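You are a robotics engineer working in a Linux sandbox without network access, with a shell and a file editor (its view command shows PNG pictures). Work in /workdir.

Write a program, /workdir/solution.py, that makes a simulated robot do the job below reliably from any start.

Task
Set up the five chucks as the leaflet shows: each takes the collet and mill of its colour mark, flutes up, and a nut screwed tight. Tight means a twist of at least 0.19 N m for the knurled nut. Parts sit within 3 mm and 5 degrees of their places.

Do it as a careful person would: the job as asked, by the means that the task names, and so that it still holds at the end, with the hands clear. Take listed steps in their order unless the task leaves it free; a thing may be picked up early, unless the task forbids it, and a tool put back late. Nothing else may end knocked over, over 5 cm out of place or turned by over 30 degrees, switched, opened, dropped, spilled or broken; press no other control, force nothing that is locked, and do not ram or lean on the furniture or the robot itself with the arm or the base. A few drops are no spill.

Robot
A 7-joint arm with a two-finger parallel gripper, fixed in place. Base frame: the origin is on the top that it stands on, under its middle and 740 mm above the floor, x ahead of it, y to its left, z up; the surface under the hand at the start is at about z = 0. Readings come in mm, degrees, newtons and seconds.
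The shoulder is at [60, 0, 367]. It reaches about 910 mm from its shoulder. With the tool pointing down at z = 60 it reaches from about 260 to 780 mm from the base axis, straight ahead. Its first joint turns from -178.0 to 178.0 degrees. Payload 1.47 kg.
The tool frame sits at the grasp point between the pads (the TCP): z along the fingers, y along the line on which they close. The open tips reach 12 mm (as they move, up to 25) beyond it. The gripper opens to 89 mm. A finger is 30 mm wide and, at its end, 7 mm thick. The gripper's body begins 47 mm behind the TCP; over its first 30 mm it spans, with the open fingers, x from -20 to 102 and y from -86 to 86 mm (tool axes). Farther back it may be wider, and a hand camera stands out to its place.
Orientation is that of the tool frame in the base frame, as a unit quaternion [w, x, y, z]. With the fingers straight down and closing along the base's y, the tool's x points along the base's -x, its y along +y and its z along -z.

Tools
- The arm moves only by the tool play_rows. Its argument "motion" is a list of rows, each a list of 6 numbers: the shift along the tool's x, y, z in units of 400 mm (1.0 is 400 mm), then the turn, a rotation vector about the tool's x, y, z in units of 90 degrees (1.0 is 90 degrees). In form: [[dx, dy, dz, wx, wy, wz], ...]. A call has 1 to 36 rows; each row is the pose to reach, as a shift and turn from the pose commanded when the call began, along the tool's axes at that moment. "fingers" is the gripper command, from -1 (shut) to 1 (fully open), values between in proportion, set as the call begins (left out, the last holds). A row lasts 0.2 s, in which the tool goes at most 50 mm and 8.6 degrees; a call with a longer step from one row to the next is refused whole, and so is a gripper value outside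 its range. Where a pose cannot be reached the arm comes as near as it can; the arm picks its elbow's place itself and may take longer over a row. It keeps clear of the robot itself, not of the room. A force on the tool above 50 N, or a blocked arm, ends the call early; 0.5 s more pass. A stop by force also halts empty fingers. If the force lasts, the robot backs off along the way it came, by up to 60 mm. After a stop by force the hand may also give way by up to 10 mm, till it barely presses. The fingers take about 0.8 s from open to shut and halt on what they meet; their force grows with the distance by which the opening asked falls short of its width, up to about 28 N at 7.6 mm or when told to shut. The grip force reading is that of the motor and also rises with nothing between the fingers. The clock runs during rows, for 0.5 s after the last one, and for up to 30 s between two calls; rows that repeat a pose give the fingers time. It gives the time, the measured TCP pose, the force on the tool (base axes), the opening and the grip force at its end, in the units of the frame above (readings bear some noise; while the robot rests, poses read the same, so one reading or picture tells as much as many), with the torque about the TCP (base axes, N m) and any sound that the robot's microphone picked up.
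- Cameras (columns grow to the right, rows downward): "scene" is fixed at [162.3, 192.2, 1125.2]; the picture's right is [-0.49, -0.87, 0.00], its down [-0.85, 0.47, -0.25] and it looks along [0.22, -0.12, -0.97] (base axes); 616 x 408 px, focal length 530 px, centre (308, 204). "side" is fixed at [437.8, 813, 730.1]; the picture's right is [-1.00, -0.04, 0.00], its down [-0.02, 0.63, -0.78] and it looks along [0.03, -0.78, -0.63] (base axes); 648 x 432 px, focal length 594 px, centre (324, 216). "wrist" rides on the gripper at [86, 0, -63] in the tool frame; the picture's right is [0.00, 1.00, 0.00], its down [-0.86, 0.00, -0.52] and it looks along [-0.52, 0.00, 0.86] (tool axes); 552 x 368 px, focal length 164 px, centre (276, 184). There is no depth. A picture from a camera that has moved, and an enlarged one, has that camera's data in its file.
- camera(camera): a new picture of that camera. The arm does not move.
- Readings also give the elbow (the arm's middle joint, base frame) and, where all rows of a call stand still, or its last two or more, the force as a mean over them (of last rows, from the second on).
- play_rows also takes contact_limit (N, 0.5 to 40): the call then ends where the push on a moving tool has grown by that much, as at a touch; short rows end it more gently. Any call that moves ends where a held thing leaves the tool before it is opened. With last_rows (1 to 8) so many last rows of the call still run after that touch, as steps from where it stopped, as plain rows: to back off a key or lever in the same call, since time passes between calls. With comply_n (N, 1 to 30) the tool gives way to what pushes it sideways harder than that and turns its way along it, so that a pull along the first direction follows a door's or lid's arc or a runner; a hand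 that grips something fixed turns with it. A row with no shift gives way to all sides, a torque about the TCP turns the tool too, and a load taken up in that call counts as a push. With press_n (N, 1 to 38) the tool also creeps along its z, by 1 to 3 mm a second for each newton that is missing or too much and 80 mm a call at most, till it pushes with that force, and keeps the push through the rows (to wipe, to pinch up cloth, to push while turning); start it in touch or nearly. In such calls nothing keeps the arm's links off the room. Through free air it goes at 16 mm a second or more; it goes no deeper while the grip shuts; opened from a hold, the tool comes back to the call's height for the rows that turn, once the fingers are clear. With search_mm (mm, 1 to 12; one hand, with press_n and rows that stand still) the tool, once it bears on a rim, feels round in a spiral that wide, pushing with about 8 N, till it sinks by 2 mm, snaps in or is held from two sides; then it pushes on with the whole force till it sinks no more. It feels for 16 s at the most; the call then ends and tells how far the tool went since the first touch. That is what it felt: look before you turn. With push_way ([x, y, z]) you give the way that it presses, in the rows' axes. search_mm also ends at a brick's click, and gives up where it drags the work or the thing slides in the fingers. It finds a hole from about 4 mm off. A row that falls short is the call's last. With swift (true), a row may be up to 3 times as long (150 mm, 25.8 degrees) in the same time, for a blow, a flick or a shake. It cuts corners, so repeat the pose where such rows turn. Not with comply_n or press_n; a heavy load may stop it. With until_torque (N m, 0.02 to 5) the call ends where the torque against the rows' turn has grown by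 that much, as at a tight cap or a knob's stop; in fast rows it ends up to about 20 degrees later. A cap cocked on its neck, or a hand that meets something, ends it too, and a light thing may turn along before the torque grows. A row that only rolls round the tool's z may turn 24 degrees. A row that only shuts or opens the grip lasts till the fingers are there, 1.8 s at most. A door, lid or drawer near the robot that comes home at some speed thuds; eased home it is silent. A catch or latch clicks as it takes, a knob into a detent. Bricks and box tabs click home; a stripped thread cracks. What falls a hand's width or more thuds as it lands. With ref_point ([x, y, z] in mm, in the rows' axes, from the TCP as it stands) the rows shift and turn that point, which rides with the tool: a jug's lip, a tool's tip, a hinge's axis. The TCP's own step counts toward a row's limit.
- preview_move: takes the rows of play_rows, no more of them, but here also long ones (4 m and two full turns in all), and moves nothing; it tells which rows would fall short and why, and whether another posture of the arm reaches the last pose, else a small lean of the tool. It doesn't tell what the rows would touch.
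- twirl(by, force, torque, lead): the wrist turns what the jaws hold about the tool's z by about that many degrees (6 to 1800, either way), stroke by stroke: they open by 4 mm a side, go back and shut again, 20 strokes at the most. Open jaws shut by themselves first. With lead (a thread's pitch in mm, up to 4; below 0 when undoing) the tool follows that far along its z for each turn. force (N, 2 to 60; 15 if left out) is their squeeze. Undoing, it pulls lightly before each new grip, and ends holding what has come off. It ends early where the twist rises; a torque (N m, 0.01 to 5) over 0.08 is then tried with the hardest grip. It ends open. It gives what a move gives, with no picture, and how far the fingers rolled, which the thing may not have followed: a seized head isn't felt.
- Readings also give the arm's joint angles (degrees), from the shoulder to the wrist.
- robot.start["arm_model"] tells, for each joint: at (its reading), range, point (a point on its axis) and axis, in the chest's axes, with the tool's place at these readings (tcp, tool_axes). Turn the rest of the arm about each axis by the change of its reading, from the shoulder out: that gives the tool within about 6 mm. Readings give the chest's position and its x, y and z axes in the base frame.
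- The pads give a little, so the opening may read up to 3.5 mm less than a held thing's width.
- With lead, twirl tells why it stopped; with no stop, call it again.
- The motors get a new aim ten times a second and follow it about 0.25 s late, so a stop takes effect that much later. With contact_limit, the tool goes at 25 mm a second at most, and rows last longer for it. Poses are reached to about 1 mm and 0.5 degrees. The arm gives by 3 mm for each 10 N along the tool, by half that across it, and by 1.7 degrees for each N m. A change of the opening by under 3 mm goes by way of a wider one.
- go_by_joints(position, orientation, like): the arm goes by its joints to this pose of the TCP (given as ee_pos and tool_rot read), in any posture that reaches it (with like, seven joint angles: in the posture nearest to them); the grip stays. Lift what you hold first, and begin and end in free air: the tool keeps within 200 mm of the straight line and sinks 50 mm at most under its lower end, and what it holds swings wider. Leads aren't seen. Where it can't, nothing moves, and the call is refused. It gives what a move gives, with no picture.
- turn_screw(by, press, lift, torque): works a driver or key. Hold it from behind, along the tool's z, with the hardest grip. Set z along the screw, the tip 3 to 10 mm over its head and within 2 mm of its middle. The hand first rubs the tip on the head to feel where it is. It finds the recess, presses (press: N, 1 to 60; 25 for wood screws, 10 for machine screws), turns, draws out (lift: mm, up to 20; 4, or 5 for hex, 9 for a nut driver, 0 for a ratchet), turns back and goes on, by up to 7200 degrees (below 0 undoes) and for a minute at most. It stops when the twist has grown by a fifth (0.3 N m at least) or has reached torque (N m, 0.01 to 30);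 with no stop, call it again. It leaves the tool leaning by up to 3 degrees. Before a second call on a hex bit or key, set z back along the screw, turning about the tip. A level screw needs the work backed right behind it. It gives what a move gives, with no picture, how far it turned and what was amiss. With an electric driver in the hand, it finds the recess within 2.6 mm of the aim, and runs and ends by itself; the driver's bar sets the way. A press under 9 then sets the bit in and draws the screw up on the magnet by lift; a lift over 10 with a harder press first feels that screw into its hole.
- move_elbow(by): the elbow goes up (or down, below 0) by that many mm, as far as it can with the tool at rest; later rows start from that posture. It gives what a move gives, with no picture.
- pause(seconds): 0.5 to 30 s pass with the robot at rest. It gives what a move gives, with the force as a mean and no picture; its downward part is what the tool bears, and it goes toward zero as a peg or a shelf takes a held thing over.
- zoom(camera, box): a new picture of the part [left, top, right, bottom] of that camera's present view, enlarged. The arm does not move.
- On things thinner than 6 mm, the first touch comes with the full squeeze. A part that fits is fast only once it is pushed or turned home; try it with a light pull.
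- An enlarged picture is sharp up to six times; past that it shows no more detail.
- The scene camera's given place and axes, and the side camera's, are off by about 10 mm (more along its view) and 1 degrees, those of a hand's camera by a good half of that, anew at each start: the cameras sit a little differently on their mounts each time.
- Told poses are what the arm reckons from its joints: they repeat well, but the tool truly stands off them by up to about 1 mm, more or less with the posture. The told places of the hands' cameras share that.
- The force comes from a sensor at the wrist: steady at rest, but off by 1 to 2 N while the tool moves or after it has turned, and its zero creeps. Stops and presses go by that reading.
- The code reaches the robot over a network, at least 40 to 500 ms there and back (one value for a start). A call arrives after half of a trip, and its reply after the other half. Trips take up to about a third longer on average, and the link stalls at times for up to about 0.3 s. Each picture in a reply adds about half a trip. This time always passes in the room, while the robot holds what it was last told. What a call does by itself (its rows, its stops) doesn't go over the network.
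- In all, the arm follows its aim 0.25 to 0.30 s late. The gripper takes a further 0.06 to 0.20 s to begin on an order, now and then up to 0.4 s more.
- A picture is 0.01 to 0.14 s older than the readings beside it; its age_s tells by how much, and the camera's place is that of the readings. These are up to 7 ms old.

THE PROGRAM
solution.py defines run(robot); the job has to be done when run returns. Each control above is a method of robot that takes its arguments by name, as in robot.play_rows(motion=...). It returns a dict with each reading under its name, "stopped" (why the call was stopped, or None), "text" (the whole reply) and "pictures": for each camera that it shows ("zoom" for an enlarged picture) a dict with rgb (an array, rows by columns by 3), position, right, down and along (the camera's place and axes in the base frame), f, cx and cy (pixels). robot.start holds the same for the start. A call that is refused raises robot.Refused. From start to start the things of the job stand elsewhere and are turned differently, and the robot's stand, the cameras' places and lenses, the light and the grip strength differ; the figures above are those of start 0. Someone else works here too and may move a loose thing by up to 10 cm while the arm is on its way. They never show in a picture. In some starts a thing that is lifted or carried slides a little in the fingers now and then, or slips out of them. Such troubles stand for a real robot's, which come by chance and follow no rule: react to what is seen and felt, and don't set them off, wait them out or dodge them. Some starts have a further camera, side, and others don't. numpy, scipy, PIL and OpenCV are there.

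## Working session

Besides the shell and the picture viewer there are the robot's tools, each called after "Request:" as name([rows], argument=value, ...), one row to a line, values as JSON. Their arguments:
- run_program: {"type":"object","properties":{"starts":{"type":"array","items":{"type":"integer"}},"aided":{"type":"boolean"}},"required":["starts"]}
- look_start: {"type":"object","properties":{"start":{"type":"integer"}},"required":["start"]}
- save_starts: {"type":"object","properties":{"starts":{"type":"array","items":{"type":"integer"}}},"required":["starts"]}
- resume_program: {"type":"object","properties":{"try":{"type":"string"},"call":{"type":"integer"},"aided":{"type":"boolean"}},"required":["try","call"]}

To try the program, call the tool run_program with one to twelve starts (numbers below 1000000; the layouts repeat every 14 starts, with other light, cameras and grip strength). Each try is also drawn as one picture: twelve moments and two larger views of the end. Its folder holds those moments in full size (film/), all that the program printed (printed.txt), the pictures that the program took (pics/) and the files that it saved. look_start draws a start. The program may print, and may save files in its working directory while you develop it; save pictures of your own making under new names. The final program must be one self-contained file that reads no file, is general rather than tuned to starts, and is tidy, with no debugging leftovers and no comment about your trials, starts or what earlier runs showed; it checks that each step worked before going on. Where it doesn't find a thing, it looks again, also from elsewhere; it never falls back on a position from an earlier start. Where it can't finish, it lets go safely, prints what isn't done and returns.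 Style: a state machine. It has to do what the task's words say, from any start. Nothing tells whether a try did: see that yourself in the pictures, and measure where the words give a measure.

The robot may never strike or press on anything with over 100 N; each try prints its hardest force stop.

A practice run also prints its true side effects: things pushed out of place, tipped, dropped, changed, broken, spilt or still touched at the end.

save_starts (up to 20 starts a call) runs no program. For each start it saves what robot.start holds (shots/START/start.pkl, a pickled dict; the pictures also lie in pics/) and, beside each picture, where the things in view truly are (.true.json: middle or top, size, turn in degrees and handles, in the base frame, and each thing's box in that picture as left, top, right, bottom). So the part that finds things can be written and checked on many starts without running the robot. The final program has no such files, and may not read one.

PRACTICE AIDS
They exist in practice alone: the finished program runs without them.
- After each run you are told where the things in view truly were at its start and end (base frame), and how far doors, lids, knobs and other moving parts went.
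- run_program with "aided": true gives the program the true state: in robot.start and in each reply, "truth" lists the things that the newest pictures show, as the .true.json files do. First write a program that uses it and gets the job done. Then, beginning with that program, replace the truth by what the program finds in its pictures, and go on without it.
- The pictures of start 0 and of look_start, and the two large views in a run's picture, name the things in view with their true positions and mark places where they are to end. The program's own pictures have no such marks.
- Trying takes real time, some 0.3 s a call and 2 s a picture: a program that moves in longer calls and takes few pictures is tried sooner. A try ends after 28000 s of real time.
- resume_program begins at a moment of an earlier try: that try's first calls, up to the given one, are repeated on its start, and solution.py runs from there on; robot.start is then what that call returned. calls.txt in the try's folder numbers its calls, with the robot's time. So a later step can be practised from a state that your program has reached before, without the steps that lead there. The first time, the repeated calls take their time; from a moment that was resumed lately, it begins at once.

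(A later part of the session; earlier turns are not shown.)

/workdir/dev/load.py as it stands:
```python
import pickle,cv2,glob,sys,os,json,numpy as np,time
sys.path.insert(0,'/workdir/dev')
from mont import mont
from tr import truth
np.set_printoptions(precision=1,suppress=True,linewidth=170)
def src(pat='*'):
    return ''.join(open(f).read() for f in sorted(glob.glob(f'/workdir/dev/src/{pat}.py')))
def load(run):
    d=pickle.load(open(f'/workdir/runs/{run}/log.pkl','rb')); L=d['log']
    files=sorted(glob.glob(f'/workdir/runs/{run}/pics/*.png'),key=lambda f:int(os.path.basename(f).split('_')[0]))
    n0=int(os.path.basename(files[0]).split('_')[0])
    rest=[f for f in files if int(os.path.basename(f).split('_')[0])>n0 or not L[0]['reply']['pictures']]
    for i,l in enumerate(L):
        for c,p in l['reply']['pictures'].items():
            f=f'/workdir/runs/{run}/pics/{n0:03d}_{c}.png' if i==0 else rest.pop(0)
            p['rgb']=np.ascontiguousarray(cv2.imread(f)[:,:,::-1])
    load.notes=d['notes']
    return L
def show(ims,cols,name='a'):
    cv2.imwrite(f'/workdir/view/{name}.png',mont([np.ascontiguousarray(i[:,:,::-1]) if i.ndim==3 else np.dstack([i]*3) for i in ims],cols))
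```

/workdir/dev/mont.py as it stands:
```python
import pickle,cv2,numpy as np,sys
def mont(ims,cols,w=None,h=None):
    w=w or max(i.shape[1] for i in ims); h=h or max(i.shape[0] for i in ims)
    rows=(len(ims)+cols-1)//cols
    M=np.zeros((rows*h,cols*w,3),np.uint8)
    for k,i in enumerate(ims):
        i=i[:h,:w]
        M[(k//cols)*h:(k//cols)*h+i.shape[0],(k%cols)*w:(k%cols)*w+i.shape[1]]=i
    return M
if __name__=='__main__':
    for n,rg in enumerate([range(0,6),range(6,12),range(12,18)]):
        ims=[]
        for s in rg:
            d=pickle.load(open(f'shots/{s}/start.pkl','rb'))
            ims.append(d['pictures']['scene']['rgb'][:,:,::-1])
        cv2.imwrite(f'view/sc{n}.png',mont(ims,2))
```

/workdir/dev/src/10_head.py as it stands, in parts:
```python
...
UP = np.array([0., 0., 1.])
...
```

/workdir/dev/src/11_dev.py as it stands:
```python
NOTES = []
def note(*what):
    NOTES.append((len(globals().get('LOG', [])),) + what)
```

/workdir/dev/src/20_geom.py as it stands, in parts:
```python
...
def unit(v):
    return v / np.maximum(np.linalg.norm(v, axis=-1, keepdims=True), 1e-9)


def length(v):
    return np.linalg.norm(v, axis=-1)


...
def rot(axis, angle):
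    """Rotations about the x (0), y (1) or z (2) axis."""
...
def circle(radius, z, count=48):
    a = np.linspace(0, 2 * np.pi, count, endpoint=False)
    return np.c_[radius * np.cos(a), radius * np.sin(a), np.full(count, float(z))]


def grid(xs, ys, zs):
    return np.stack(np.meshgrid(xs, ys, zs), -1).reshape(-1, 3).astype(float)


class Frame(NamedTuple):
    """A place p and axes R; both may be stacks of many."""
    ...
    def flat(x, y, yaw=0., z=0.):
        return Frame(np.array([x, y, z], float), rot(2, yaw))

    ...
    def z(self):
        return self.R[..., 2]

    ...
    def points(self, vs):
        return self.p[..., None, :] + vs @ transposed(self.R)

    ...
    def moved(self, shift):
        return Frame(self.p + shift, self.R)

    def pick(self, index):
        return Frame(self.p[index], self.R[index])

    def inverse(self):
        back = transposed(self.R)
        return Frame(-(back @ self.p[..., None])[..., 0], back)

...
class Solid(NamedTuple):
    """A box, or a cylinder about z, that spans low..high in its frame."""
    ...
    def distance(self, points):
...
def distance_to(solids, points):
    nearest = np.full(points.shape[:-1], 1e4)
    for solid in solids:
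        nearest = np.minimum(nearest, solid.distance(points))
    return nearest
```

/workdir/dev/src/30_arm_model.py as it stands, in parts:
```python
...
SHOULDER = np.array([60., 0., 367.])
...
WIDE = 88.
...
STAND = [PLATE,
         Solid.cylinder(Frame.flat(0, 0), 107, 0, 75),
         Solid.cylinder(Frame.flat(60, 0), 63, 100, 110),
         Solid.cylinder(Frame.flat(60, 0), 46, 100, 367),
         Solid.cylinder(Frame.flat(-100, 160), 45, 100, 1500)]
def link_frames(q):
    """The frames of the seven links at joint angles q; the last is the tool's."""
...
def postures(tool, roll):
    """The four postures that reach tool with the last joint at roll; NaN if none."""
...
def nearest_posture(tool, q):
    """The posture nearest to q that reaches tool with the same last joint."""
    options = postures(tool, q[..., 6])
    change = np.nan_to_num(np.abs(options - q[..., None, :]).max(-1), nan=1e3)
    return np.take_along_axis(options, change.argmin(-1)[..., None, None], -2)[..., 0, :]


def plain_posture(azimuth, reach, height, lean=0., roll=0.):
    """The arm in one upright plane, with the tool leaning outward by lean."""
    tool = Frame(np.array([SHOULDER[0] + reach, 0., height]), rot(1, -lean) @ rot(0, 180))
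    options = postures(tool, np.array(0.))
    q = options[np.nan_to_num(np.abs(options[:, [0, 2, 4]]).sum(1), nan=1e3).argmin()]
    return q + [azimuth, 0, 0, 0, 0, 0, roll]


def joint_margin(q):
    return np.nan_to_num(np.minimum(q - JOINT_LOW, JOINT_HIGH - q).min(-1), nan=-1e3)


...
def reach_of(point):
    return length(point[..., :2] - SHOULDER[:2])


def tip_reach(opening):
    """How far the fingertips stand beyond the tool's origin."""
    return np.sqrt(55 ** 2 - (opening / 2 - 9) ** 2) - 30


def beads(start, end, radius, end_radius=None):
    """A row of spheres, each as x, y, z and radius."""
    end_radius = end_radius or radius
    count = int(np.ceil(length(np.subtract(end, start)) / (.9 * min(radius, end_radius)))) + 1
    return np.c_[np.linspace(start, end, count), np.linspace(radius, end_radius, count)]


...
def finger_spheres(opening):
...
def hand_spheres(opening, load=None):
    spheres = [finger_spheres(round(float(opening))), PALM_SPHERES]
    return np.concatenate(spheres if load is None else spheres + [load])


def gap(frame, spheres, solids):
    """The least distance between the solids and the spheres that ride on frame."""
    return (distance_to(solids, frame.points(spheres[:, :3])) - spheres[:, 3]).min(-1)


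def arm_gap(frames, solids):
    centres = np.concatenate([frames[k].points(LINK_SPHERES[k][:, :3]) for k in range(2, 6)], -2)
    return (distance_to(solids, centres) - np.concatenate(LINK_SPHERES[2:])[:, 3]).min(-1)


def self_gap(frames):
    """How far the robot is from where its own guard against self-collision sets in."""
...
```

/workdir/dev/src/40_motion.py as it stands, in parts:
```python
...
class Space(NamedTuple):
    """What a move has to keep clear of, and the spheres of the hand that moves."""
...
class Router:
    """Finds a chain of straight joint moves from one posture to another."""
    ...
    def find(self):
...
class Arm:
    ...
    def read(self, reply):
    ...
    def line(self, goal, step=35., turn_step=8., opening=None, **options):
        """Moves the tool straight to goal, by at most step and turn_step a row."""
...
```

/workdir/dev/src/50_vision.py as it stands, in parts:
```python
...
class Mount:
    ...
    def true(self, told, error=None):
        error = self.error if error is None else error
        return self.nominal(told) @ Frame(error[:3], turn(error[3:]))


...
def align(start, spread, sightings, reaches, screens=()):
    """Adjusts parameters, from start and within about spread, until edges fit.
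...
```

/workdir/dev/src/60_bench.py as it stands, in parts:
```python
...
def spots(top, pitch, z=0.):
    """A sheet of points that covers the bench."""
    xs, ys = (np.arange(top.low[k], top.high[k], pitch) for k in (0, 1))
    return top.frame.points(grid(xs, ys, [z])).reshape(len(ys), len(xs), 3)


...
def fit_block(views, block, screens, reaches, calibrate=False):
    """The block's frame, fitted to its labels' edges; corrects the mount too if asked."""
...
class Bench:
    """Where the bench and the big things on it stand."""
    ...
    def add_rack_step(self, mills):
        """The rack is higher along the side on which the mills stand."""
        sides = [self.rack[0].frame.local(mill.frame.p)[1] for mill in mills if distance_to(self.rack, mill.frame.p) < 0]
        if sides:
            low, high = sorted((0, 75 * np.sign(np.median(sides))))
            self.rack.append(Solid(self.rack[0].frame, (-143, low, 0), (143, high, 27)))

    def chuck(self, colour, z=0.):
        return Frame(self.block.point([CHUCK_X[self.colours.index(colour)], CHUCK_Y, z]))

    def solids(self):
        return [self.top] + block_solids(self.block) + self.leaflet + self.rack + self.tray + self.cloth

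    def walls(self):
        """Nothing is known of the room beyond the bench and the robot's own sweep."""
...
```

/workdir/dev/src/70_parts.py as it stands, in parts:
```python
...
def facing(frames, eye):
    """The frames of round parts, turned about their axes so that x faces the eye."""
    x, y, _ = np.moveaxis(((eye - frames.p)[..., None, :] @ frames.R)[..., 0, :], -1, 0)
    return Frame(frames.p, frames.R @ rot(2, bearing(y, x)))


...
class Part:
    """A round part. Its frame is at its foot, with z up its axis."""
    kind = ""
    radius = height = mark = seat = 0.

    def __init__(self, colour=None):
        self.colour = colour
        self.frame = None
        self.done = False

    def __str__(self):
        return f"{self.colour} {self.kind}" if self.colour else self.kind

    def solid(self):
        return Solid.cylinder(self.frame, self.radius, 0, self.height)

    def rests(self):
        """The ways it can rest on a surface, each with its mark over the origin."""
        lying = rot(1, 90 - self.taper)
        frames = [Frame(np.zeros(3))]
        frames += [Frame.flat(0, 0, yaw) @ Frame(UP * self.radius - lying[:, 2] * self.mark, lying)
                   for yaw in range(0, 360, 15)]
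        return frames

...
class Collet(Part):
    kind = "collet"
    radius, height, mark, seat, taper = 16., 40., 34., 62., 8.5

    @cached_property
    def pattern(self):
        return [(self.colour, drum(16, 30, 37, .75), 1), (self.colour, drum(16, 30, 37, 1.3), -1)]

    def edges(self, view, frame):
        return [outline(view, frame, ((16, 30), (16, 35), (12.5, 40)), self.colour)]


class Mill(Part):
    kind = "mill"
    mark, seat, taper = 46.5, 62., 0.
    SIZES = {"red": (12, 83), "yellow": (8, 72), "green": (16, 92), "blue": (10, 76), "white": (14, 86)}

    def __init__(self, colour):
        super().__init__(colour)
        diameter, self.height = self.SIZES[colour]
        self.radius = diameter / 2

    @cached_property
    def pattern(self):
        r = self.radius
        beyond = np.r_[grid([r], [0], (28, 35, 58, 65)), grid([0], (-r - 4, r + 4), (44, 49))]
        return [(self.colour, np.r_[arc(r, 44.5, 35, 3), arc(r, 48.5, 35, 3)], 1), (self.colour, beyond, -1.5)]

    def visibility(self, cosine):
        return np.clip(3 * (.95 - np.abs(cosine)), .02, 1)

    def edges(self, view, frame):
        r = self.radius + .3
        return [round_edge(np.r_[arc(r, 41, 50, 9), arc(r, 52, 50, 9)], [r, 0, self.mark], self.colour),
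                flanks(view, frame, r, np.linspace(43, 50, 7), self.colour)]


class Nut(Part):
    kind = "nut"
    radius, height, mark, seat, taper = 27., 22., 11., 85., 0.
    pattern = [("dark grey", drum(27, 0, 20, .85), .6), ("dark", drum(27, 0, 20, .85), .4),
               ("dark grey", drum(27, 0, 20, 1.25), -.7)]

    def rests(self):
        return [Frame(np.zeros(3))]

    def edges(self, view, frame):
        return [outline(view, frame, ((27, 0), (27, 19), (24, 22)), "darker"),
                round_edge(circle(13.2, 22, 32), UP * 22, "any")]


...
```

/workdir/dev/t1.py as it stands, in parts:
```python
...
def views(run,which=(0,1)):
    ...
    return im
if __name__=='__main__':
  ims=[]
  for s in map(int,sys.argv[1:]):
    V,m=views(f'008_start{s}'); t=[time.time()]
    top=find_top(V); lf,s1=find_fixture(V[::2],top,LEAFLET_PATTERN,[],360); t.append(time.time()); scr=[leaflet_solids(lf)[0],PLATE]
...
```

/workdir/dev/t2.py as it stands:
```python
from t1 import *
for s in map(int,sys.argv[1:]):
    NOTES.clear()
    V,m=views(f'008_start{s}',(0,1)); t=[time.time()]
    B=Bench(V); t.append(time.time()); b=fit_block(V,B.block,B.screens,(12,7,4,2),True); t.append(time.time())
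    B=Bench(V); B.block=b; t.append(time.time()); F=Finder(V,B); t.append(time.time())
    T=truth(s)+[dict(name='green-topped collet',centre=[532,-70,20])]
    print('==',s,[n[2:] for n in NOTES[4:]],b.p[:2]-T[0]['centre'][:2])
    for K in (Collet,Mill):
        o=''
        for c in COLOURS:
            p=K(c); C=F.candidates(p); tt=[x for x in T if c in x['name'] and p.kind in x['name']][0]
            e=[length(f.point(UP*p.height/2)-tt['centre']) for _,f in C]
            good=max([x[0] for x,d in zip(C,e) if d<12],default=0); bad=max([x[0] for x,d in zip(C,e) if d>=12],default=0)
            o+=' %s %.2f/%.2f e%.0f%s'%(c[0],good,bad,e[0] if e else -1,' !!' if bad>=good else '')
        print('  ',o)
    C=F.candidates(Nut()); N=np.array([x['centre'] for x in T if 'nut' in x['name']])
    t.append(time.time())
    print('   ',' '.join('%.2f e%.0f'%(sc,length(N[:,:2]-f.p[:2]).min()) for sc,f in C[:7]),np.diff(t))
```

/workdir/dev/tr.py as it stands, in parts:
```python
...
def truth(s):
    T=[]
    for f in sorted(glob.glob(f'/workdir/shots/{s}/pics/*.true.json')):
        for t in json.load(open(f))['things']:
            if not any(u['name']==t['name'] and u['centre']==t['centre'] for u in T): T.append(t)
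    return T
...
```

```bash
cd /workdir/dev/src && python3 - <<'E'
s=open('70_parts.py').read()
s=s.replace('''    """A round part. Its frame is at its foot, with z up its axis."""
    kind = ""
    radius = height = mark = seat = 0.
''','''    """A round part. Its frame is at its foot, with z up its axis."""
    kind = ""
    radius = height = taper = 0.
    mark = 0.   # how far above its foot lies the middle of what the camera goes by
    tips = 0.   # how far above its foot the fingertips hold it
    lift = 0.   # the rise that frees it from a hole or a peg
    seat = 0.   # the height of its foot when it is set into a chuck
    entry = 0.  # the height at which its foot first comes near what is on the chuck
''')
s=s.replace('''    def rests(self):
        """The ways''','''    def spheres(self, frame):
        """Spheres that stand in for the part at this frame."""
        row = beads(UP * min(self.radius / 2, 8), UP * (self.height - min(self.radius / 2, 8)), self.radius)
        return np.c_[frame.points(row[:, :3]), row[:, 3]]

    def upright(self):
        return self.frame.z[2] > .8

    def grip(self, lean):
        """The tool's frame in the part's; a positive lean raises the camera's side."""
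        axes = rot(1, -lean) @ rot(0, 180)
        on_tips = [-np.clip(lean / 4, -7, 7), 0, tip_reach(2 * self.radius)]
        return Frame(UP * (self.tips - lean ** 2 / 800) - axes @ on_tips, axes)

    def rests(self):
        """The ways''')
s=s.replace("    radius, height, mark, seat, taper = 16., 40., 34., 62., 8.5","    radius, height, taper = 16., 40., 8.5\n    mark, tips, lift, seat, entry = 34., 27., 20., 62., 92.")
s=s.replace("    mark, seat, taper = 46.5, 62., 0.","    mark, tips, lift, seat, entry = 46.5, 54., 32., 62., 102.")
s=s.replace("    radius, height, mark, seat, taper = 27., 22., 11., 85., 0.","    radius, height = 27., 22.\n    mark, tips, lift, seat, entry = 11., 9., 14., 85., 154.")
s=s.replace('''    def rests(self):
        return [Frame(np.zeros(3))]
''','''    def spheres(self, frame):
        return np.c_[frame.points(circle(16, 11, 10)), np.full(10, 12)]

    def rests(self):
        return [Frame(np.zeros(3))]
''')
open('70_parts.py','w').write(s)
E
cat > 80_plan.py <<'E'
# ---------------------------------------------------------------- planning

LEANS = (0, -10, 10, -20, 20, -30, 30, -38, 38, -45, 45, -52, 52)
FINGER_ROOM = 12.
MOST_ROLL = 148.


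class Plan(NamedTuple):
    """A row of tool poses, and the posture in which to begin it."""
    cost: float
    path: list = None
    posture: np.ndarray = None
    stroke: float = 0.


NO_PLAN = Plan(np.inf)


def posture_cost(q):
    swivel = np.sin(np.radians(q[..., 1])) * np.sin(np.radians(q[..., 2]))
    stretch = np.maximum(52 - q[..., 3], 0)
    cramp = np.maximum(25 - joint_margin(q), 0)
    return ((swivel / .4) ** 2 + (q[..., 2] / 80) ** 2 + (q[..., 4] / 60) ** 2 + (q[..., 6] / 110) ** 4
            + (stretch / 6) ** 2 + (cramp / 10) ** 2)


def usable(q):
    return (joint_margin(q) > 8) & (q[..., 3] > 38) & (np.abs(q[..., 2]) < 115)


def crowding(gaps, least, ample):
    """A cost that grows as a gap shrinks from ample, and is endless under least."""
    return np.where(gaps < least, np.inf, 4 * (np.maximum(ample - gaps, 0) / (ample - least)) ** 2)


def hand_cost(tools, spheres, solids):
    """For each option, how closely the hand passes the solids in any of its poses."""
    spheres = spheres + np.outer(np.clip(-spheres[:, 2] - 60, 0, 6), [0, 0, 0, 1])
    centres = np.stack([tool.points(spheres[:, :3]) for tool in tools])
    middle = centres.mean((0, 1, 2))
    extent = length(centres - middle).max() + 60
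    cost = np.zeros(centres.shape[1])
    for solid in solids:
        if solid.distance(middle) < extent:
            cost += crowding((solid.distance(centres) - spheres[:, 3]).min((0, 2)), 1, 14)
    return cost


def choose(tools, costs, solids, stroke=0.):
    """The best of several rows of tool poses, with a posture that can follow it.

    tools lists, for each step, the poses of all options. With a stroke, the last
    joint must be free to turn on by that much at the last step.
    """
    options = np.flatnonzero(np.isfinite(costs))
    rolls = np.arange(-MOST_ROLL, MOST_ROLL - stroke, 1.5)
    last = tools[-1].pick(options)
    qs = postures(Frame(last.p[:, None], last.R[:, None]), rolls).reshape(-1, 7)
    options = np.repeat(options, 4 * len(rolls))
    kept = np.flatnonzero(usable(qs))
    kept = kept[link_frames(qs[kept])[3].p[:, 2] > 290]
    kept = kept[::len(kept) // 3000 * 2 + 1]
    options, chain = options[kept], [qs[kept]]
    for tool in tools[-2::-1]:
        chain.insert(0, nearest_posture(tool.pick(options), chain[0]))
    chain = np.stack(chain, 1)
    smooth = (length(np.diff(link_frames(chain)[3].p, axis=1)) < 170).all(1)
    cost = costs[options] + posture_cost(chain + np.eye(7)[6] * stroke / 2).max(1)
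    order = np.flatnonzero(usable(chain).all(1) & smooth)
    order = order[np.argsort(cost[order])]
    turning = np.outer(np.arange(30, stroke + 1, 30), np.eye(7)[6])
    best = NO_PLAN
    for i in range(0, len(order), 150):
        batch = order[i:i + 150]
        if cost[batch[0]] >= best.cost:
            break
        frames = link_frames(np.concatenate([chain[batch], chain[batch, -1:] + turning], 1))
        total = cost[batch] + crowding(self_gap(frames).min(1), 2, 25) + crowding(arm_gap(frames, solids).min(1), 10, 40)
        k = batch[total.argmin()]
        if total.min() < best.cost:
            best = Plan(total.min(), [tool.pick(options[k]) for tool in tools], chain[k, 0], stroke)
    return best


def round_about(frame, grip):
    """The tool's poses for a grip on a part at frame, all round the part's axis."""
    angles = np.arange(0, 360, 7.5)
    return frame @ Frame(np.zeros((len(angles), 3)), rot(2, angles)) @ grip


def step_back(tools, grip):
    """A camera that looks down a part's axis is drawn back, to see the part's side too."""
    return tools.moved(-unit(tools.z * [1, 1, 0]) * (70 if grip.R[2, 0] > .25 else 0))


def plan_pick(part, grip, solids):
    """The path runs: look, hover, lifted, grasp."""
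    grasp = round_about(facing(part.frame, part.frame.p + [1, 0, 1e3]), grip)
    lifted = grasp.moved(UP * part.lift)
    width = 2 * part.radius
    empty = np.r_[hand_spheres(width + FINGER_ROOM), finger_spheres(width)]
    laden = hand_spheres(width, part.spheres(grip.inverse()))
    level = np.where(np.abs(grasp.R[:, 2, 1]) < .1, 0, np.inf)
    for back, rise in ((60, 0), (30, 45), (0, 80)):
        hover = lifted.moved(UP * rise - grasp.z * back)
        look = step_back(hover, grip)
        between = [grasp.moved(share * (hover.p - grasp.p)) for share in (0, .15, .35, .65, 1)]
        costs = level + hand_cost(between + [look], empty, solids) + hand_cost([lifted, hover], laden, solids) / 4
        plan = choose([look, hover, lifted, grasp], costs, solids)
        if plan.path:
            break
    return plan


def plan_place(part, grip, target, rise, solids, strokes=(0,)):
    """The path runs: look, hover, release."""
    release = round_about(target, grip)
    hover = release.moved(UP * rise)
    look = step_back(hover, grip)
    width = 2 * part.radius
    spheres = np.r_[hand_spheres(width + FINGER_ROOM - 2), finger_spheres(width)]
    best = NO_PLAN
    for extra, stroke in enumerate(strokes):
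        if extra < best.cost:
            poses = [look] + [release.moved(UP * rise * share) for share in (0, .3, .6, 1)]
            poses += [release @ Frame(UP * 4.5, rot(2, roll)) for roll in np.arange(0, stroke + 1, 7.5) if stroke]
            plan = choose([look, hover, release], extra + hand_cost(poses, spheres, solids), solids, stroke)
            best = min(best, plan, key=lambda option: option.cost)
    return best


def release_height(part, grip):
    """The height of a part's foot at which the fingers let go of it over a chuck."""
    lowest = grip.points(grid((-15, 15), [0], [tip_reach(2 * part.radius)]))[:, 2].min()
    return max(part.seat + 1, part.entry + 2.5 - lowest) if part.kind == "collet" else part.seat


def plan_insert(part, grip, chuck, solids):
    foot = release_height(part, grip)
    strokes = (240, 180, 120, 90, 60) if part.kind == "nut" else (0,)
    return plan_place(part, grip, chuck.moved(UP * foot), part.entry + 22 - foot, solids, strokes)


def plan_park(part, grip, near, top, solids):
    """A plan to set a part down on a free spot of the mat that is easy to reach."""
    places = spots(top, 20, 15).reshape(-1, 3)
    inside = -Solid(top.frame, (*top.low[:2], -1e3), (*top.high[:2], 1e3)).distance(places)
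    others = [solid for solid in solids if solid is not top]
    room = np.minimum(np.minimum(distance_to(others, places), distance_to(others, places + UP * 90) - 20), inside)
    cost = length(places - near) + 8 * np.maximum(90 - room, 0) + 5 * np.maximum(np.abs(reach_of(places) - 450) - 140, 0)
    for _ in range(8):
        place = places[np.where(room > 50, cost, np.inf).argmin()]
        plan = plan_place(part, grip, Frame.flat(*place[:2]), 50, solids)
        if plan.path:
            break
        cost[length(places - place) < 90] = np.inf
    return plan


def plan_look(target, distance, slants, headings, rolls, solids):
    """A plan to aim the camera at target.

    Its line of sight is off the vertical by one of the slants, toward one of the
    headings; the camera's side of the hand is turned to one of the rolls.
    """
    slant, heading, roll = grid(slants, headings, rolls).T
    axes = rot(2, heading) @ rot(1, -slant) @ rot(2, roll - heading) @ rot(1, -20) @ rot(0, 180)
    tools = Frame(target - axes @ (WRIST_CAMERA.p + distance * rot(1, -20)[:, 2]), axes)
    costs = crowding(gap(tools, hand_spheres(WIDE), solids), 25, 60)
    costs += ((slant - slants[0]) / 10) ** 2 + ((heading - headings[0]) / 25) ** 2 + ((roll - rolls[0]) / 20) ** 2
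    return choose([tools], costs, solids)


E
cd /workdir/dev && cat > t3.py <<'E'
from t1 import *
def world(s):
    f=f'/tmp/bench{s}.pkl'
    B=Bench.__new__(Bench)
    if not os.path.exists(f):
        V,m=views(f'008_start{s}',(0,1)); B=Bench(V); T=truth(s)[0]
        b=Frame.flat(*T['centre'][:2],T['yaw'])
        def si(v): return [(w,m.true(w.told,v[3:]),b@Frame.flat(*v[:3]),label_edges) for w in V]
        fit_block(V,B.block,B.screens,(12,7,4,2),True)
        x,sh=align(np.r_[0,0,0,m.error*0],np.array([.05,.05,.3,6,6,6,.7,.7,.7]),si,(16,12,7,4,2),B.screens); m.error=x[3:]; print(x,sh)
        B=Bench(V); B.block=b; pickle.dump(B.__dict__,open(f,'wb'))
    B.__dict__=pickle.load(open(f,'rb'))
    P=[]
    for t in truth(s)+([dict(name='green-topped collet',centre=[532,-70,20])] if s==8 else []):
        k=[K for K in (Collet,Mill,Nut) if K.kind in t['name']]
        if k:
            p=k[0](None if k[0] is Nut else t['name'].split('-')[0]); p.frame=Frame(np.array(t['centre'])-UP*p.height/2); P.append(p)
    B.add_rack_step([p for p in P if p.kind=='mill'])
    return B,sorted(P,key=lambda p:(p.kind,reach_of(p.frame.p)*(-1 if p.kind=='nut' else 1)))
if __name__=='__main__':
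  for s in map(int,sys.argv[1:]):
    B,P=world(s); print('==',s); cs=list(COLOURS); q=plain_posture(-30,450,400,15)
    for p in P:
        t=time.time(); th=B.solids()+STAND+[o.solid() for o in P if o is not p]; S=th+B.walls(); c=p.colour or cs.pop(); best=(np.inf,None,NO_PLAN,NO_PLAN)
        for lean in LEANS:
            c0=(lean/18)**2+(2 if lean else 0)
            if c0>best[0]: break
            a=plan_pick(p,p.grip(lean),S)
            if c0+a.cost>=best[0]: continue
            b=plan_park(p,p.grip(lean),p.frame.p,B.top,S) if p.kind=='nut' and lean else plan_insert(p,p.grip(lean),B.chuck(c),S)
            if b.path: best=(c0+a.cost,lean,a,b)
        _,lean,a,b=best; b2=plan_insert(p,p.grip(0),B.chuck(c),S) if p.kind=='nut' else b
        n=[]
        if a.path:
            try:
                n.append(len(Router(Space(th+[p.solid()],B.walls(),hand_spheres(2*p.radius+12)),q,a.posture).find()))
                n.append(len(Router(Space(th,B.walls(),hand_spheres(2*p.radius,p.spheres(p.grip(lean).inverse()))),nearest_posture(a.path[1],a.posture),b.posture).find())); q=b.posture
            except Trouble: n.append('X')
        if lean!=0 or a.cost>7 or b2.cost>(11 if p.kind!='mill' else 5) or 'X' in n or time.time()-t>8: print('  ',p,p.frame.p,'lean',lean,'pick %.1f place %.1f'%(a.cost,b.cost),a.posture,c,'%.1f'%b2.cost,b2.stroke,n,'t%.0f'%(time.time()-t))
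        p.frame=B.chuck(c,80.5 if p.kind=='nut' else 62)
E
python3 t3.py 0 1 2 3 4 5 > /tmp/a 2>&1 & python3 t3.py 6 8 9 10 12 13 > /tmp/b 2>&1; wait; cat /tmp/a /tmp/b | sed 's/  */ /g'
```

```text
[ -0. 0. -0.2 -3.7 -10.5 2.5 -0.3 0.2 -0.1] 0.6825842696629213
== 0
 white collet [612. 166. 5.] lean None pick inf place inf None white inf 0.0 [] t1
 blue collet [790. -38. 0.] lean -30 pick 1.4 place 3.1 [ 11.2 59.9 -7.2 65. -29.7 51.3 -86.5] blue 3.1 0 [1, 3] t2
 green collet [794. 211. 0.] lean 20 pick 0.2 place 6.1 [ 29.3 45.1 -10.1 92.8 -6.9 25.4 36.5] green 6.1 0 [2, 2] t1
 white mill [708. 183. 5.] lean 0 pick 0.3 place 6.5 [16.2 50.1 -0.6 67.8 0.6 62.1 0.5] white 6.5 0 [1, 1] t0
 nut [ 377. -386. 0.] lean -10 pick 1.5 place 1.5 [-54.7 31.8 1. 112.1 9.2 43.8 36.5] white 10.5 240 [2, 1] t6
 nut [ 195. -190. 8.] lean -10 pick 6.2 place 1.5 [-57. -6.4 -0.8 166.7 8.4 29.1 17. ] green inf 0.0 [2, 1] t3
 nut [ 109. -218. 8.] lean -10 pick 6.3 place 1.5 [-68.2 -7.5 -9.7 167.6 -3.4 29.8 0.5] yellow 4.4 120 [1, 1] t4
 nut [168. 32. 0.] lean -30 pick 5.9 place 2.4 [-23.1 -1.6 39.4 167.1 2.2 44.2 -1. ] red 3.9 240 [2, 1] t5
[ 0. -0. 0.1 -4.3 3. -5.1 -0.4 0.1 0.3] 0.5273159144893111
== 1
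 green collet [291. 75. 0.] lean -10 pick 1.4 place 3.5 [ 47.3 -10.7 -27.3 164.7 -18. 34.8 -16. ] green 3.5 0 [1, 2] t1
 white collet [414. 292. 0.] lean 0 pick 0.0 place 11.1 [ 39.6 17.6 -0. 131.1 0. 31.4 24.5] white 11.1 0 [1, 1] t0
 blue collet [831. 108. 0.] lean 20 pick 0.1 place 7.1 [14.2 45.1 -5.3 93.2 0. 22.2 11. ] blue 7.1 0 [1, 2] t1
 white mill [708. 183. 5.] lean 0 pick 0.3 place 7.6 [16.2 50.1 -0.6 67.8 0.6 62.1 0.5] white 7.6 0 [1, 2] t1
 nut [ 363. -396. 0.] lean 0 pick 1.0 place 12.0 [-60.9 27.1 8.2 121.9 -7.2 31.4 -10. ] white 12.0 240 ['X'] t5
 nut [ 48. -369. 0.] lean -10 pick 1.5 place 1.5 [-92.5 15.7 0.7 138.4 -0.9 35.8 -1. ] green inf 0.0 [1, 1] t2
 nut [ 111. -239. 8.] lean 0 pick 7.0 place 4.4 [-113.6 -14.1 45.7 173. 31.2 19.6 -8.5] yellow 4.4 120 [1, 2] t5
 nut [ 138. -152. 8.] lean None pick inf place inf None red 3.8 240 [] t5
[-0. 0. 0. -7. 2.5 -0.1 -0.1 0. -0.1] 0.7128205128205128
== 2
 blue mill [ 724. -272. 5.] lean 10 pick 0.3 place 0.9 [-22.6 49. 0.4 72.8 -0.5 48.2 0.5] blue 0.9 0 [1, 1] t1
 green mill [ 731. -328. 5.] lean 10 pick 0.4 place 0.2 [-26.5 57.1 0.4 58.4 0.4 54.5 -4. ] green 0.2 0 [1, 1] t1
 white mill [ 738. -383. 5.] lean 20 pick 0.3 place 3.0 [-28.8 39.7 -0.7 94.1 0.4 26.2 0.5] white 3.0 0 [1, 2] t1
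 yellow mill [ 745. -439. 5.] lean 30 pick 0.2 place 2.2 [-35.2 42. 2.4 97. 1.8 11.2 -5.5] yellow 2.2 0 [2, 2] t2
 nut [ 10. -248. 8.] lean -10 pick 5.3 place 1.5 [-124.4 -2.6 24. 161.9 1.1 30.5 -4. ] green inf 0.0 [2, 1] t3
 nut [ 266. -112. 0.] lean -10 pick 2.4 place 1.5 [-32.3 -3.3 3.8 165.5 1. 27.8 0.5] red 3.8 240 [2, 1] t4
[ 0. 0. -0.3 -1. 3.3 1.7 0.2 -0.1 -0. ] 0.704225352112676
== 3
 red collet [777. 188. 0.] lean None pick inf place inf None red inf 0.0 [] t1
 white collet [803. 34. 0.] lean 10 pick 0.8 place 4.2 [ 9.7 60.7 -11.4 60.2 10.2 50.2 6.5] white 4.2 0 [1, 2] t1
 blue collet [817. -52. 0.] lean 30 pick 3.3 place 6.8 [ 35.5 57.6 -36.3 84.3 3.9 32.4 66.5] blue 6.8 0 [2, 'X'] t4
 nut [ 200. -205. 8.] lean -10 pick 5.5 place 1.5 [-43.2 -3.3 -11.6 162.9 -4.7 30.3 -5.5] green inf 0.0 [1, 1] t2
 nut [265. -84. 0.] lean -10 pick 2.9 place 1.5 [-20.3 -5.5 -1.2 168. -2.7 27.4 -4. ] yellow 6.5 120 [2, 1] t4
 nut [176. -18. 0.] lean -30 pick 4.2 place 2.5 [ 38.3 -0.8 -46.7 166.2 -1.5 44.4 0.5] red 5.0 240 [1, 1] t6
[-0. 0. 0.4 -3.1 -7.7 -0.1 -0.3 -0.1 -0.7] 0.7514792899408284
== 4
 green collet [789. 20. 0.] lean None pick inf place inf None green inf 0.0 [] t1
 white collet [849. 263. 0.] lean 38 pick 6.1 place 7.9 [ 44. 54.6 -25.4 94.1 -1.8 1.4 36.5] white 7.9 0 [2, 2] t3
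 white mill [743. 219. 5.] lean 10 pick 0.3 place 4.9 [17.8 49. 0.3 72.9 -0.9 48.2 3.5] white 4.9 0 [1, 1] t1
 yellow mill [783. 179. 5.] lean 10 pick 0.2 place 0.3 [13.5 56.4 0.7 59.6 -0.4 54. -1. ] yellow 0.3 0 [1, 2] t1
 nut [ 369. -294. 0.] lean -10 pick 1.6 place 1.4 [-48.6 21.2 1.2 130.3 12.5 35.6 39.5] white 11.1 240 [2, 1] t4
 nut [399. -96. 0.] lean 10 pick 2.0 place 1.4 [-15.7 5.2 0.2 163.3 2.1 1.5 -2.5] green inf 0.0 [2, 2] t3
 nut [ 175. -105. 8.] lean None pick inf place inf None yellow 4.6 120 [] t4
 nut [188. 70. 0.] lean -30 pick 3.1 place 2.4 [ 37.3 3.5 -11.1 160.7 3.4 45.9 0.5] red 3.8 240 [3, 1] t7
[-0. 0. -0.5 7.3 -2.7 2.9 -0.3 0. 0.6] 0.8813559322033898
== 5
 white collet [627. 151. 5.] lean None pick inf place inf None white inf 0.0 [] t1
 green collet [868. 123. 0.] lean 30 pick 1.7 place 7.1 [10. 48. -1.3 94.7 -0.1 7.3 2. ] green 7.1 0 [1, 2] t1
 red mill [595. 285. 5.5] lean 0 pick 0.3 place 7.5 [29. 35.6 -1.2 92.7 0.9 51.7 -2.5] red 7.5 0 [1, 2] t0
 yellow mill [764. 137. 5.] lean 10 pick 0.2 place 4.4 [12.2 49. -1.5 72.9 0.6 48.2 3.5] yellow 4.4 0 [1, 1] t1
 nut [ 111. -239. 8.] lean -10 pick 5.6 place 1.5 [-56.6 -4.1 -21.9 163.5 -4.1 30.3 0.5] green inf 0.0 [2, 1] t2
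 nut [248. 156. 0.] lean -10 pick 2.1 place 1.4 [ 23.8 -1.9 16.8 163.6 -0.5 28.1 -4. ] yellow 10.4 120 [2, 1] t6
 nut [ 138. -152. 8.] lean -30 pick 6.9 place 2.5 [-54.8 4.6 -15.9 156.7 9.3 48.8 3.5] red 11.6 240 [2, 1] t6
[-0. 0. 0.2 -0.5 -3.5 -6.1 -0.4 -0.5 -0.4] 0.7317784256559767
== 6
 green collet [776. 62. 0.] lean 52 pick 12.8 place 6.8 [ 35.1 68.7 -14. 55.2 -41.4 70. 116. ] green 6.8 0 [1, 2] t1
 white collet [866. 100. 0.] lean 38 pick 1.2 place 8.1 [ 37.6 53.5 -29.6 97.8 -5.1 1.9 45.5] white 8.1 0 [2, 3] t3
 white mill [743. 219. 5.] lean 10 pick 0.3 place 5.3 [17.8 49. 0.3 72.9 -0.9 48.2 3.5] white 5.3 0 [1, 1] t1
 yellow mill [783. 179. 5.] lean 10 pick 0.2 place 0.2 [13.5 56.4 0.7 59.6 -0.4 54. -1. ] yellow 0.2 0 [1, 1] t1
 nut [ 369. -304. 0.] lean 0 pick 0.9 place 12.0 [-47.6 18.3 2.8 136.6 -2.1 25.2 39.5] white 12.0 240 [2, 2] t5
 nut [ 364. -127. 0.] lean -10 pick 1.8 place 1.4 [-40.8 7.6 13.1 152.4 16.6 25.8 47. ] green inf 0.0 [2, 2] t3
 nut [ 107. -199. 8.] lean -10 pick 7.4 place 1.4 [-62.1 -11.3 -15.4 171.2 -9.4 29.9 -1. ] red 3.8 240 [2, 1] t6
[-0. 0. -0.6 1.4 -5.7 -5.5 -0.4 -0.6 0.3] 0.7822349570200573
== 8
 blue collet [ 108. -148. 0.] lean -30 pick 5.2 place 3.1 [-86.4 -1.2 13.1 158.6 1.4 52.5 0.5] blue 3.1 0 [1, 2] t4
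 green collet [532. -70. 0.] lean -10 pick 0.5 place 3.4 [ 2. 25.5 -7.4 117.4 -5. 44.8 -38.5] green 3.4 0 [2, 3] t3
 red mill [193. 16. 5.5] lean -30 pick 2.9 place 0.6 [ 35.4 -16.7 -17.7 162.7 -11.3 63.6 -2.5] red 0.6 0 [1, 2] t3
 blue mill [249. 20. 5.] lean -20 pick 1.9 place 0.4 [ 14.9 -17.3 -6.3 161.4 -4.7 55.8 -2.5] blue 0.4 0 [1, 2] t2
 green mill [305. 24. 5.] lean -10 pick 1.3 place 0.2 [ -1.9 -17.7 8.3 161.4 3.1 46.2 -4. ] green 0.2 0 [2, 1] t1
 nut [ 400. -727. 5.] lean 30 pick 2.1 place 2.4 [-84.8 52.2 18.4 93.1 4.1 10.1 -35.5] white 4.4 240 [1, 2] t4
 nut [ 224. -746. 5.] lean 20 pick 2.2 place 2.0 [-69.9 45.9 -6. 95.9 -3.9 19.2 20. ] blue 4.4 120 [2, 1] t3
 nut [ 410. -615. 5.] lean 10 pick 0.3 place 1.4 [-64.9 57.8 2.7 67.3 7.9 49.6 -61. ] green inf 0.0 [2, 2] t3
[-0. 0. 0.1 -4.5 -0.4 -2. -0. 0.7 -0.1] 0.7184986595174263
== 9
 blue collet [770. 13. 0.] lean 0 pick 4.4 place 9.9 [ 7.2 66.4 -14.3 47.1 14.1 67.9 3.5] blue 9.9 0 [2, 'X'] t3
 white collet [761. 225. 0.] lean 10 pick 0.0 place 10.0 [ 16.3 58.6 0.4 63. 4.3 49.1 -23.5] white 10.0 0 [1, 2] t1
 blue mill [629. 262. 5.] lean 0 pick 0.3 place 5.8 [25.1 39.5 -0.5 86.1 0.4 54.3 2. ] blue 5.8 0 [1, 1] t0
 white mill [708. 183. 5.] lean 0 pick 0.3 place 7.5 [16.2 50.1 -0.6 67.8 0.6 62.1 0.5] white 7.5 0 [1, 2] t1
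 nut [ 329. -371. 0.] lean 0 pick 0.9 place 13.1 [-55.1 21.5 1. 131.2 -0.8 27.3 -8.5] white 13.1 180 [2, 2] t6
 nut [ 73. -395. 0.] lean 0 pick 0.9 place 11.1 [-88.4 13.3 0.3 144.6 -0.2 22.1 -13. ] blue 11.1 120 [1, 2] t4
 nut [ 332. -158. 0.] lean -10 pick 1.5 place 1.4 [-14.3 7.5 -12.1 151.6 -8.1 29.6 -26.5] green inf 0.0 [1, 2] t3
 nut [ 138. -152. 8.] lean None pick inf place inf None red 3.9 240 [] t5
[ 0. 0. 0.3 -1.7 1.8 6.3 -0.7 0.2 0.4] 0.7153846153846154
== 10
 yellow collet [532. 245. 5.] lean None pick inf place inf None yellow inf 0.0 [] t1
 white collet [507. 314. 0.] lean 0 pick 0.1 place 11.1 [ 37.9 30.3 -2.9 110.3 2.3 39.5 48.5] white 11.1 0 [1, 2] t0
 green collet [572. 206. 5.] lean None pick inf place inf None green inf 0.0 [] t1
 red collet [770. 8. 0.] lean 20 pick 0.9 place 4.5 [ 19.5 59.6 -9.6 61.6 -13.6 59.7 96.5] red 4.5 0 [1, 1] t1
 blue collet [790. 233. 0.] lean 20 pick 0.1 place 7.2 [23.5 43.2 -4.4 96.4 -4.2 21. 17. ] blue 7.2 0 [1, 2] t1
 white mill [708. 183. 5.] lean 0 pick 0.3 place 7.7 [16.2 50.1 -0.6 67.8 0.6 62.1 0.5] white 7.7 0 [1, 1] t0
 nut [ 302. -386. 0.] lean 0 pick 0.9 place 12.0 [-57.8 21.1 -0.1 131.8 0.1 27.1 -5.5] white 12.0 240 [2, 2] t4
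 nut [ 198. -287. 8.] lean -10 pick 4.9 place 1.4 [-65.7 7.4 1.8 149. -1.7 33.7 -2.5] green inf 0.0 [1, 1] t3
 nut [ 110. -167. 8.] lean -20 pick 8.8 place 2.0 [-74.7 -5.8 0.9 166.2 0.8 39.6 0.5] red 4.0 240 [2, 1] t5
[-0. 0. 0.2 -4.5 -5.2 -0.7 -0.7 0.4 -0.9] 0.7122093023255814
== 12
 white collet [552. 389. 0.] lean 0 pick 0.1 place 11.1 [38.8 43.8 -0.6 86.8 0.6 49.4 45.5] white 11.1 0 [1, 1] t0
 blue collet [785. 54. 0.] lean -30 pick 4.8 place 3.1 [ 18.5 63.9 -6.6 57. -28.2 58.8 -82. ] blue 3.1 0 [1, 2] t2
 red collet [828. 16. 0.] lean 30 pick 4.5 place 3.5 [ 36.4 61. -33. 74.2 -0.4 40.1 74. ] red 3.5 0 [2, 2] t2
 white mill [744. 237. 5.] lean 10 pick 0.3 place 5.2 [18.8 50.6 0.2 70. 0.6 49.4 -4. ] white 5.2 0 [1, 1] t1
 yellow mill [785. 199. 5.] lean 10 pick 0.9 place 0.2 [15.3 58.7 0.2 55.5 -0.3 55.8 0.5] yellow 0.2 0 [1, 1] t1
 nut [ 385. -349. 0.] lean 0 pick 0.9 place 12.0 [-48.8 23.9 1.7 127. -1.4 29.1 -1. ] white 12.0 240 ['X'] t4
 nut [ 355. -135. 0.] lean 10 pick 2.9 place 1.4 [-29.8 3. 4.9 161.1 -40.1 13.6 96.5] green inf 0.0 [1, 2] t3
 nut [ 131. -213. 8.] lean -10 pick 6.3 place 1.5 [-86.5 -7.5 15.8 167.4 5.4 29.9 -1. ] yellow 4.7 120 [1, 1] t4
 nut [218. 72. 0.] lean -20 pick 3.5 place 2.0 [ 21.7 -3.7 2.2 166.3 1.1 37.4 0.5] red 3.9 240 [2, 1] t5
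[ -0. 0. 0.4 -10.1 -2. -0.5 0.5 0.4 0.2] 0.6374622356495468
== 13
 white collet [ 650. -540. 0.] lean None pick inf place inf None white inf 0.0 [] t1
 green mill [ 730. -265. 5.] lean 10 pick 0.4 place 0.3 [-20.7 49.7 -1.2 71.5 1. 48.8 0.5] green 0.3 0 [1, 1] t1
 white mill [ 730. -321. 5.] lean 10 pick 0.3 place 4.4 [-25. 55.8 -0.5 60.6 -0.5 53.6 5. ] white 4.4 0 [1, 2] t1
 yellow mill [ 730. -377. 5.] lean 20 pick 0.2 place 1.1 [-28.4 38. -0.9 97. 0.5 25. 0.5] yellow 1.1 0 [1, 1] t1
 nut [ 92. -260. 8.] lean -10 pick 5.2 place 1.4 [-95. -1.2 13.8 160.4 -4.1 30.5 -10. ] green inf 0.0 [2, 2] t2
 nut [ 15. -212. 8.] lean -10 pick 6.7 place 1.5 [-119.1 -9. 18.6 168.8 7.2 29.9 -2.5] yellow 4.4 120 [1, 1] t3
 nut [ 98. -175. 8.] lean -10 pick 15.5 place 1.5 [ 50.5 32.8 -108.4 172.9 50.6 42.6 -41.5] red 3.8 240 [2, 2] t4
```

```bash
cd /workdir
cd dev && python3 - <<'E'
s=open('src/70_parts.py').read()
i=s.index('    def spheres(self, frame):'); j=s.index('    def upright')
s=s[:i]+'''    def spheres(self, frame):
        """Spheres that stand in for the part at this frame."""
        return np.c_[frame.points(self.shape[:, :3]), self.shape[:, 3]]

'''+s[j:]
s=s.replace('''    def spheres(self, frame):
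        return np.c_[frame.points(circle(16, 11, 10)), np.full(10, 12)]

''','')
s=s.replace("11., 9., 14., 85., 154.\n","11., 11., 12., 85., 154.\n    shape = np.c_[circle(16, 11, 10), np.full(10, 11)]\n")
s=s.replace("34., 27., 20., 62., 92.\n","34., 27., 20., 62., 92.\n    shape = beads(UP * 10, UP * 29, 12, 15)\n")
s=s.replace("        self.radius = diameter / 2\n","        self.radius = diameter / 2\n        self.shape = np.c_[grid([0], [0], np.linspace(4, self.height - 4, 9)), np.full(9, self.radius)]\n")
open('src/70_parts.py','w').write(s)
s=open('src/80_plan.py').read()
s=s.replace("np.clip(-spheres[:, 2] - 60, 0, 6)","np.clip(-spheres[:, 2] - 72, 0, 5)")
open('src/80_plan.py','w').write(s)
E
cat > t4.py <<'E'
from t3 import *
def names(B,P):
    N={id(B.top):'top'}
    for k in ('leaflet','rack','tray','cloth'):
        for i,s in enumerate(getattr(B,k)): N[id(s)]=k+str(i)
    return N
ims=[]
for s,xy in ((3,(777,188)),(4,(789,20)),(13,(650,-540)),(6,(776,62)),(1,(138,-152)),(9,(138,-152)),(4,(175,-105)),(13,(98,-175))):
    B,P=world(s); p=min(P,key=lambda p:length(p.frame.p[:2]-xy)); S=B.solids()[1:]+STAND+[o.solid() for o in P]
    xs=np.arange(-200,200); G=grid(xs+xy[0],-xs+xy[1],[0]).reshape(400,400,3); im=np.zeros((400,400,3),np.uint8)
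    for z in (2,10,15,25,33,50,80,120,160,200,250): im[distance_to(S,G+UP*z)<0]=cv2.applyColorMap(np.uint8([[np.sqrt(z)*16]]),cv2.COLORMAP_JET)[0,0,::-1]
    d=unit(SHOULDER[:2]-xy)*100; cv2.line(im,(200,200),(int(200+d[0]),int(200-d[1])),(255,255,255)); ims.append(im)
show(ims,4)
E
python3 t4.py
```

```text
(no output)
```

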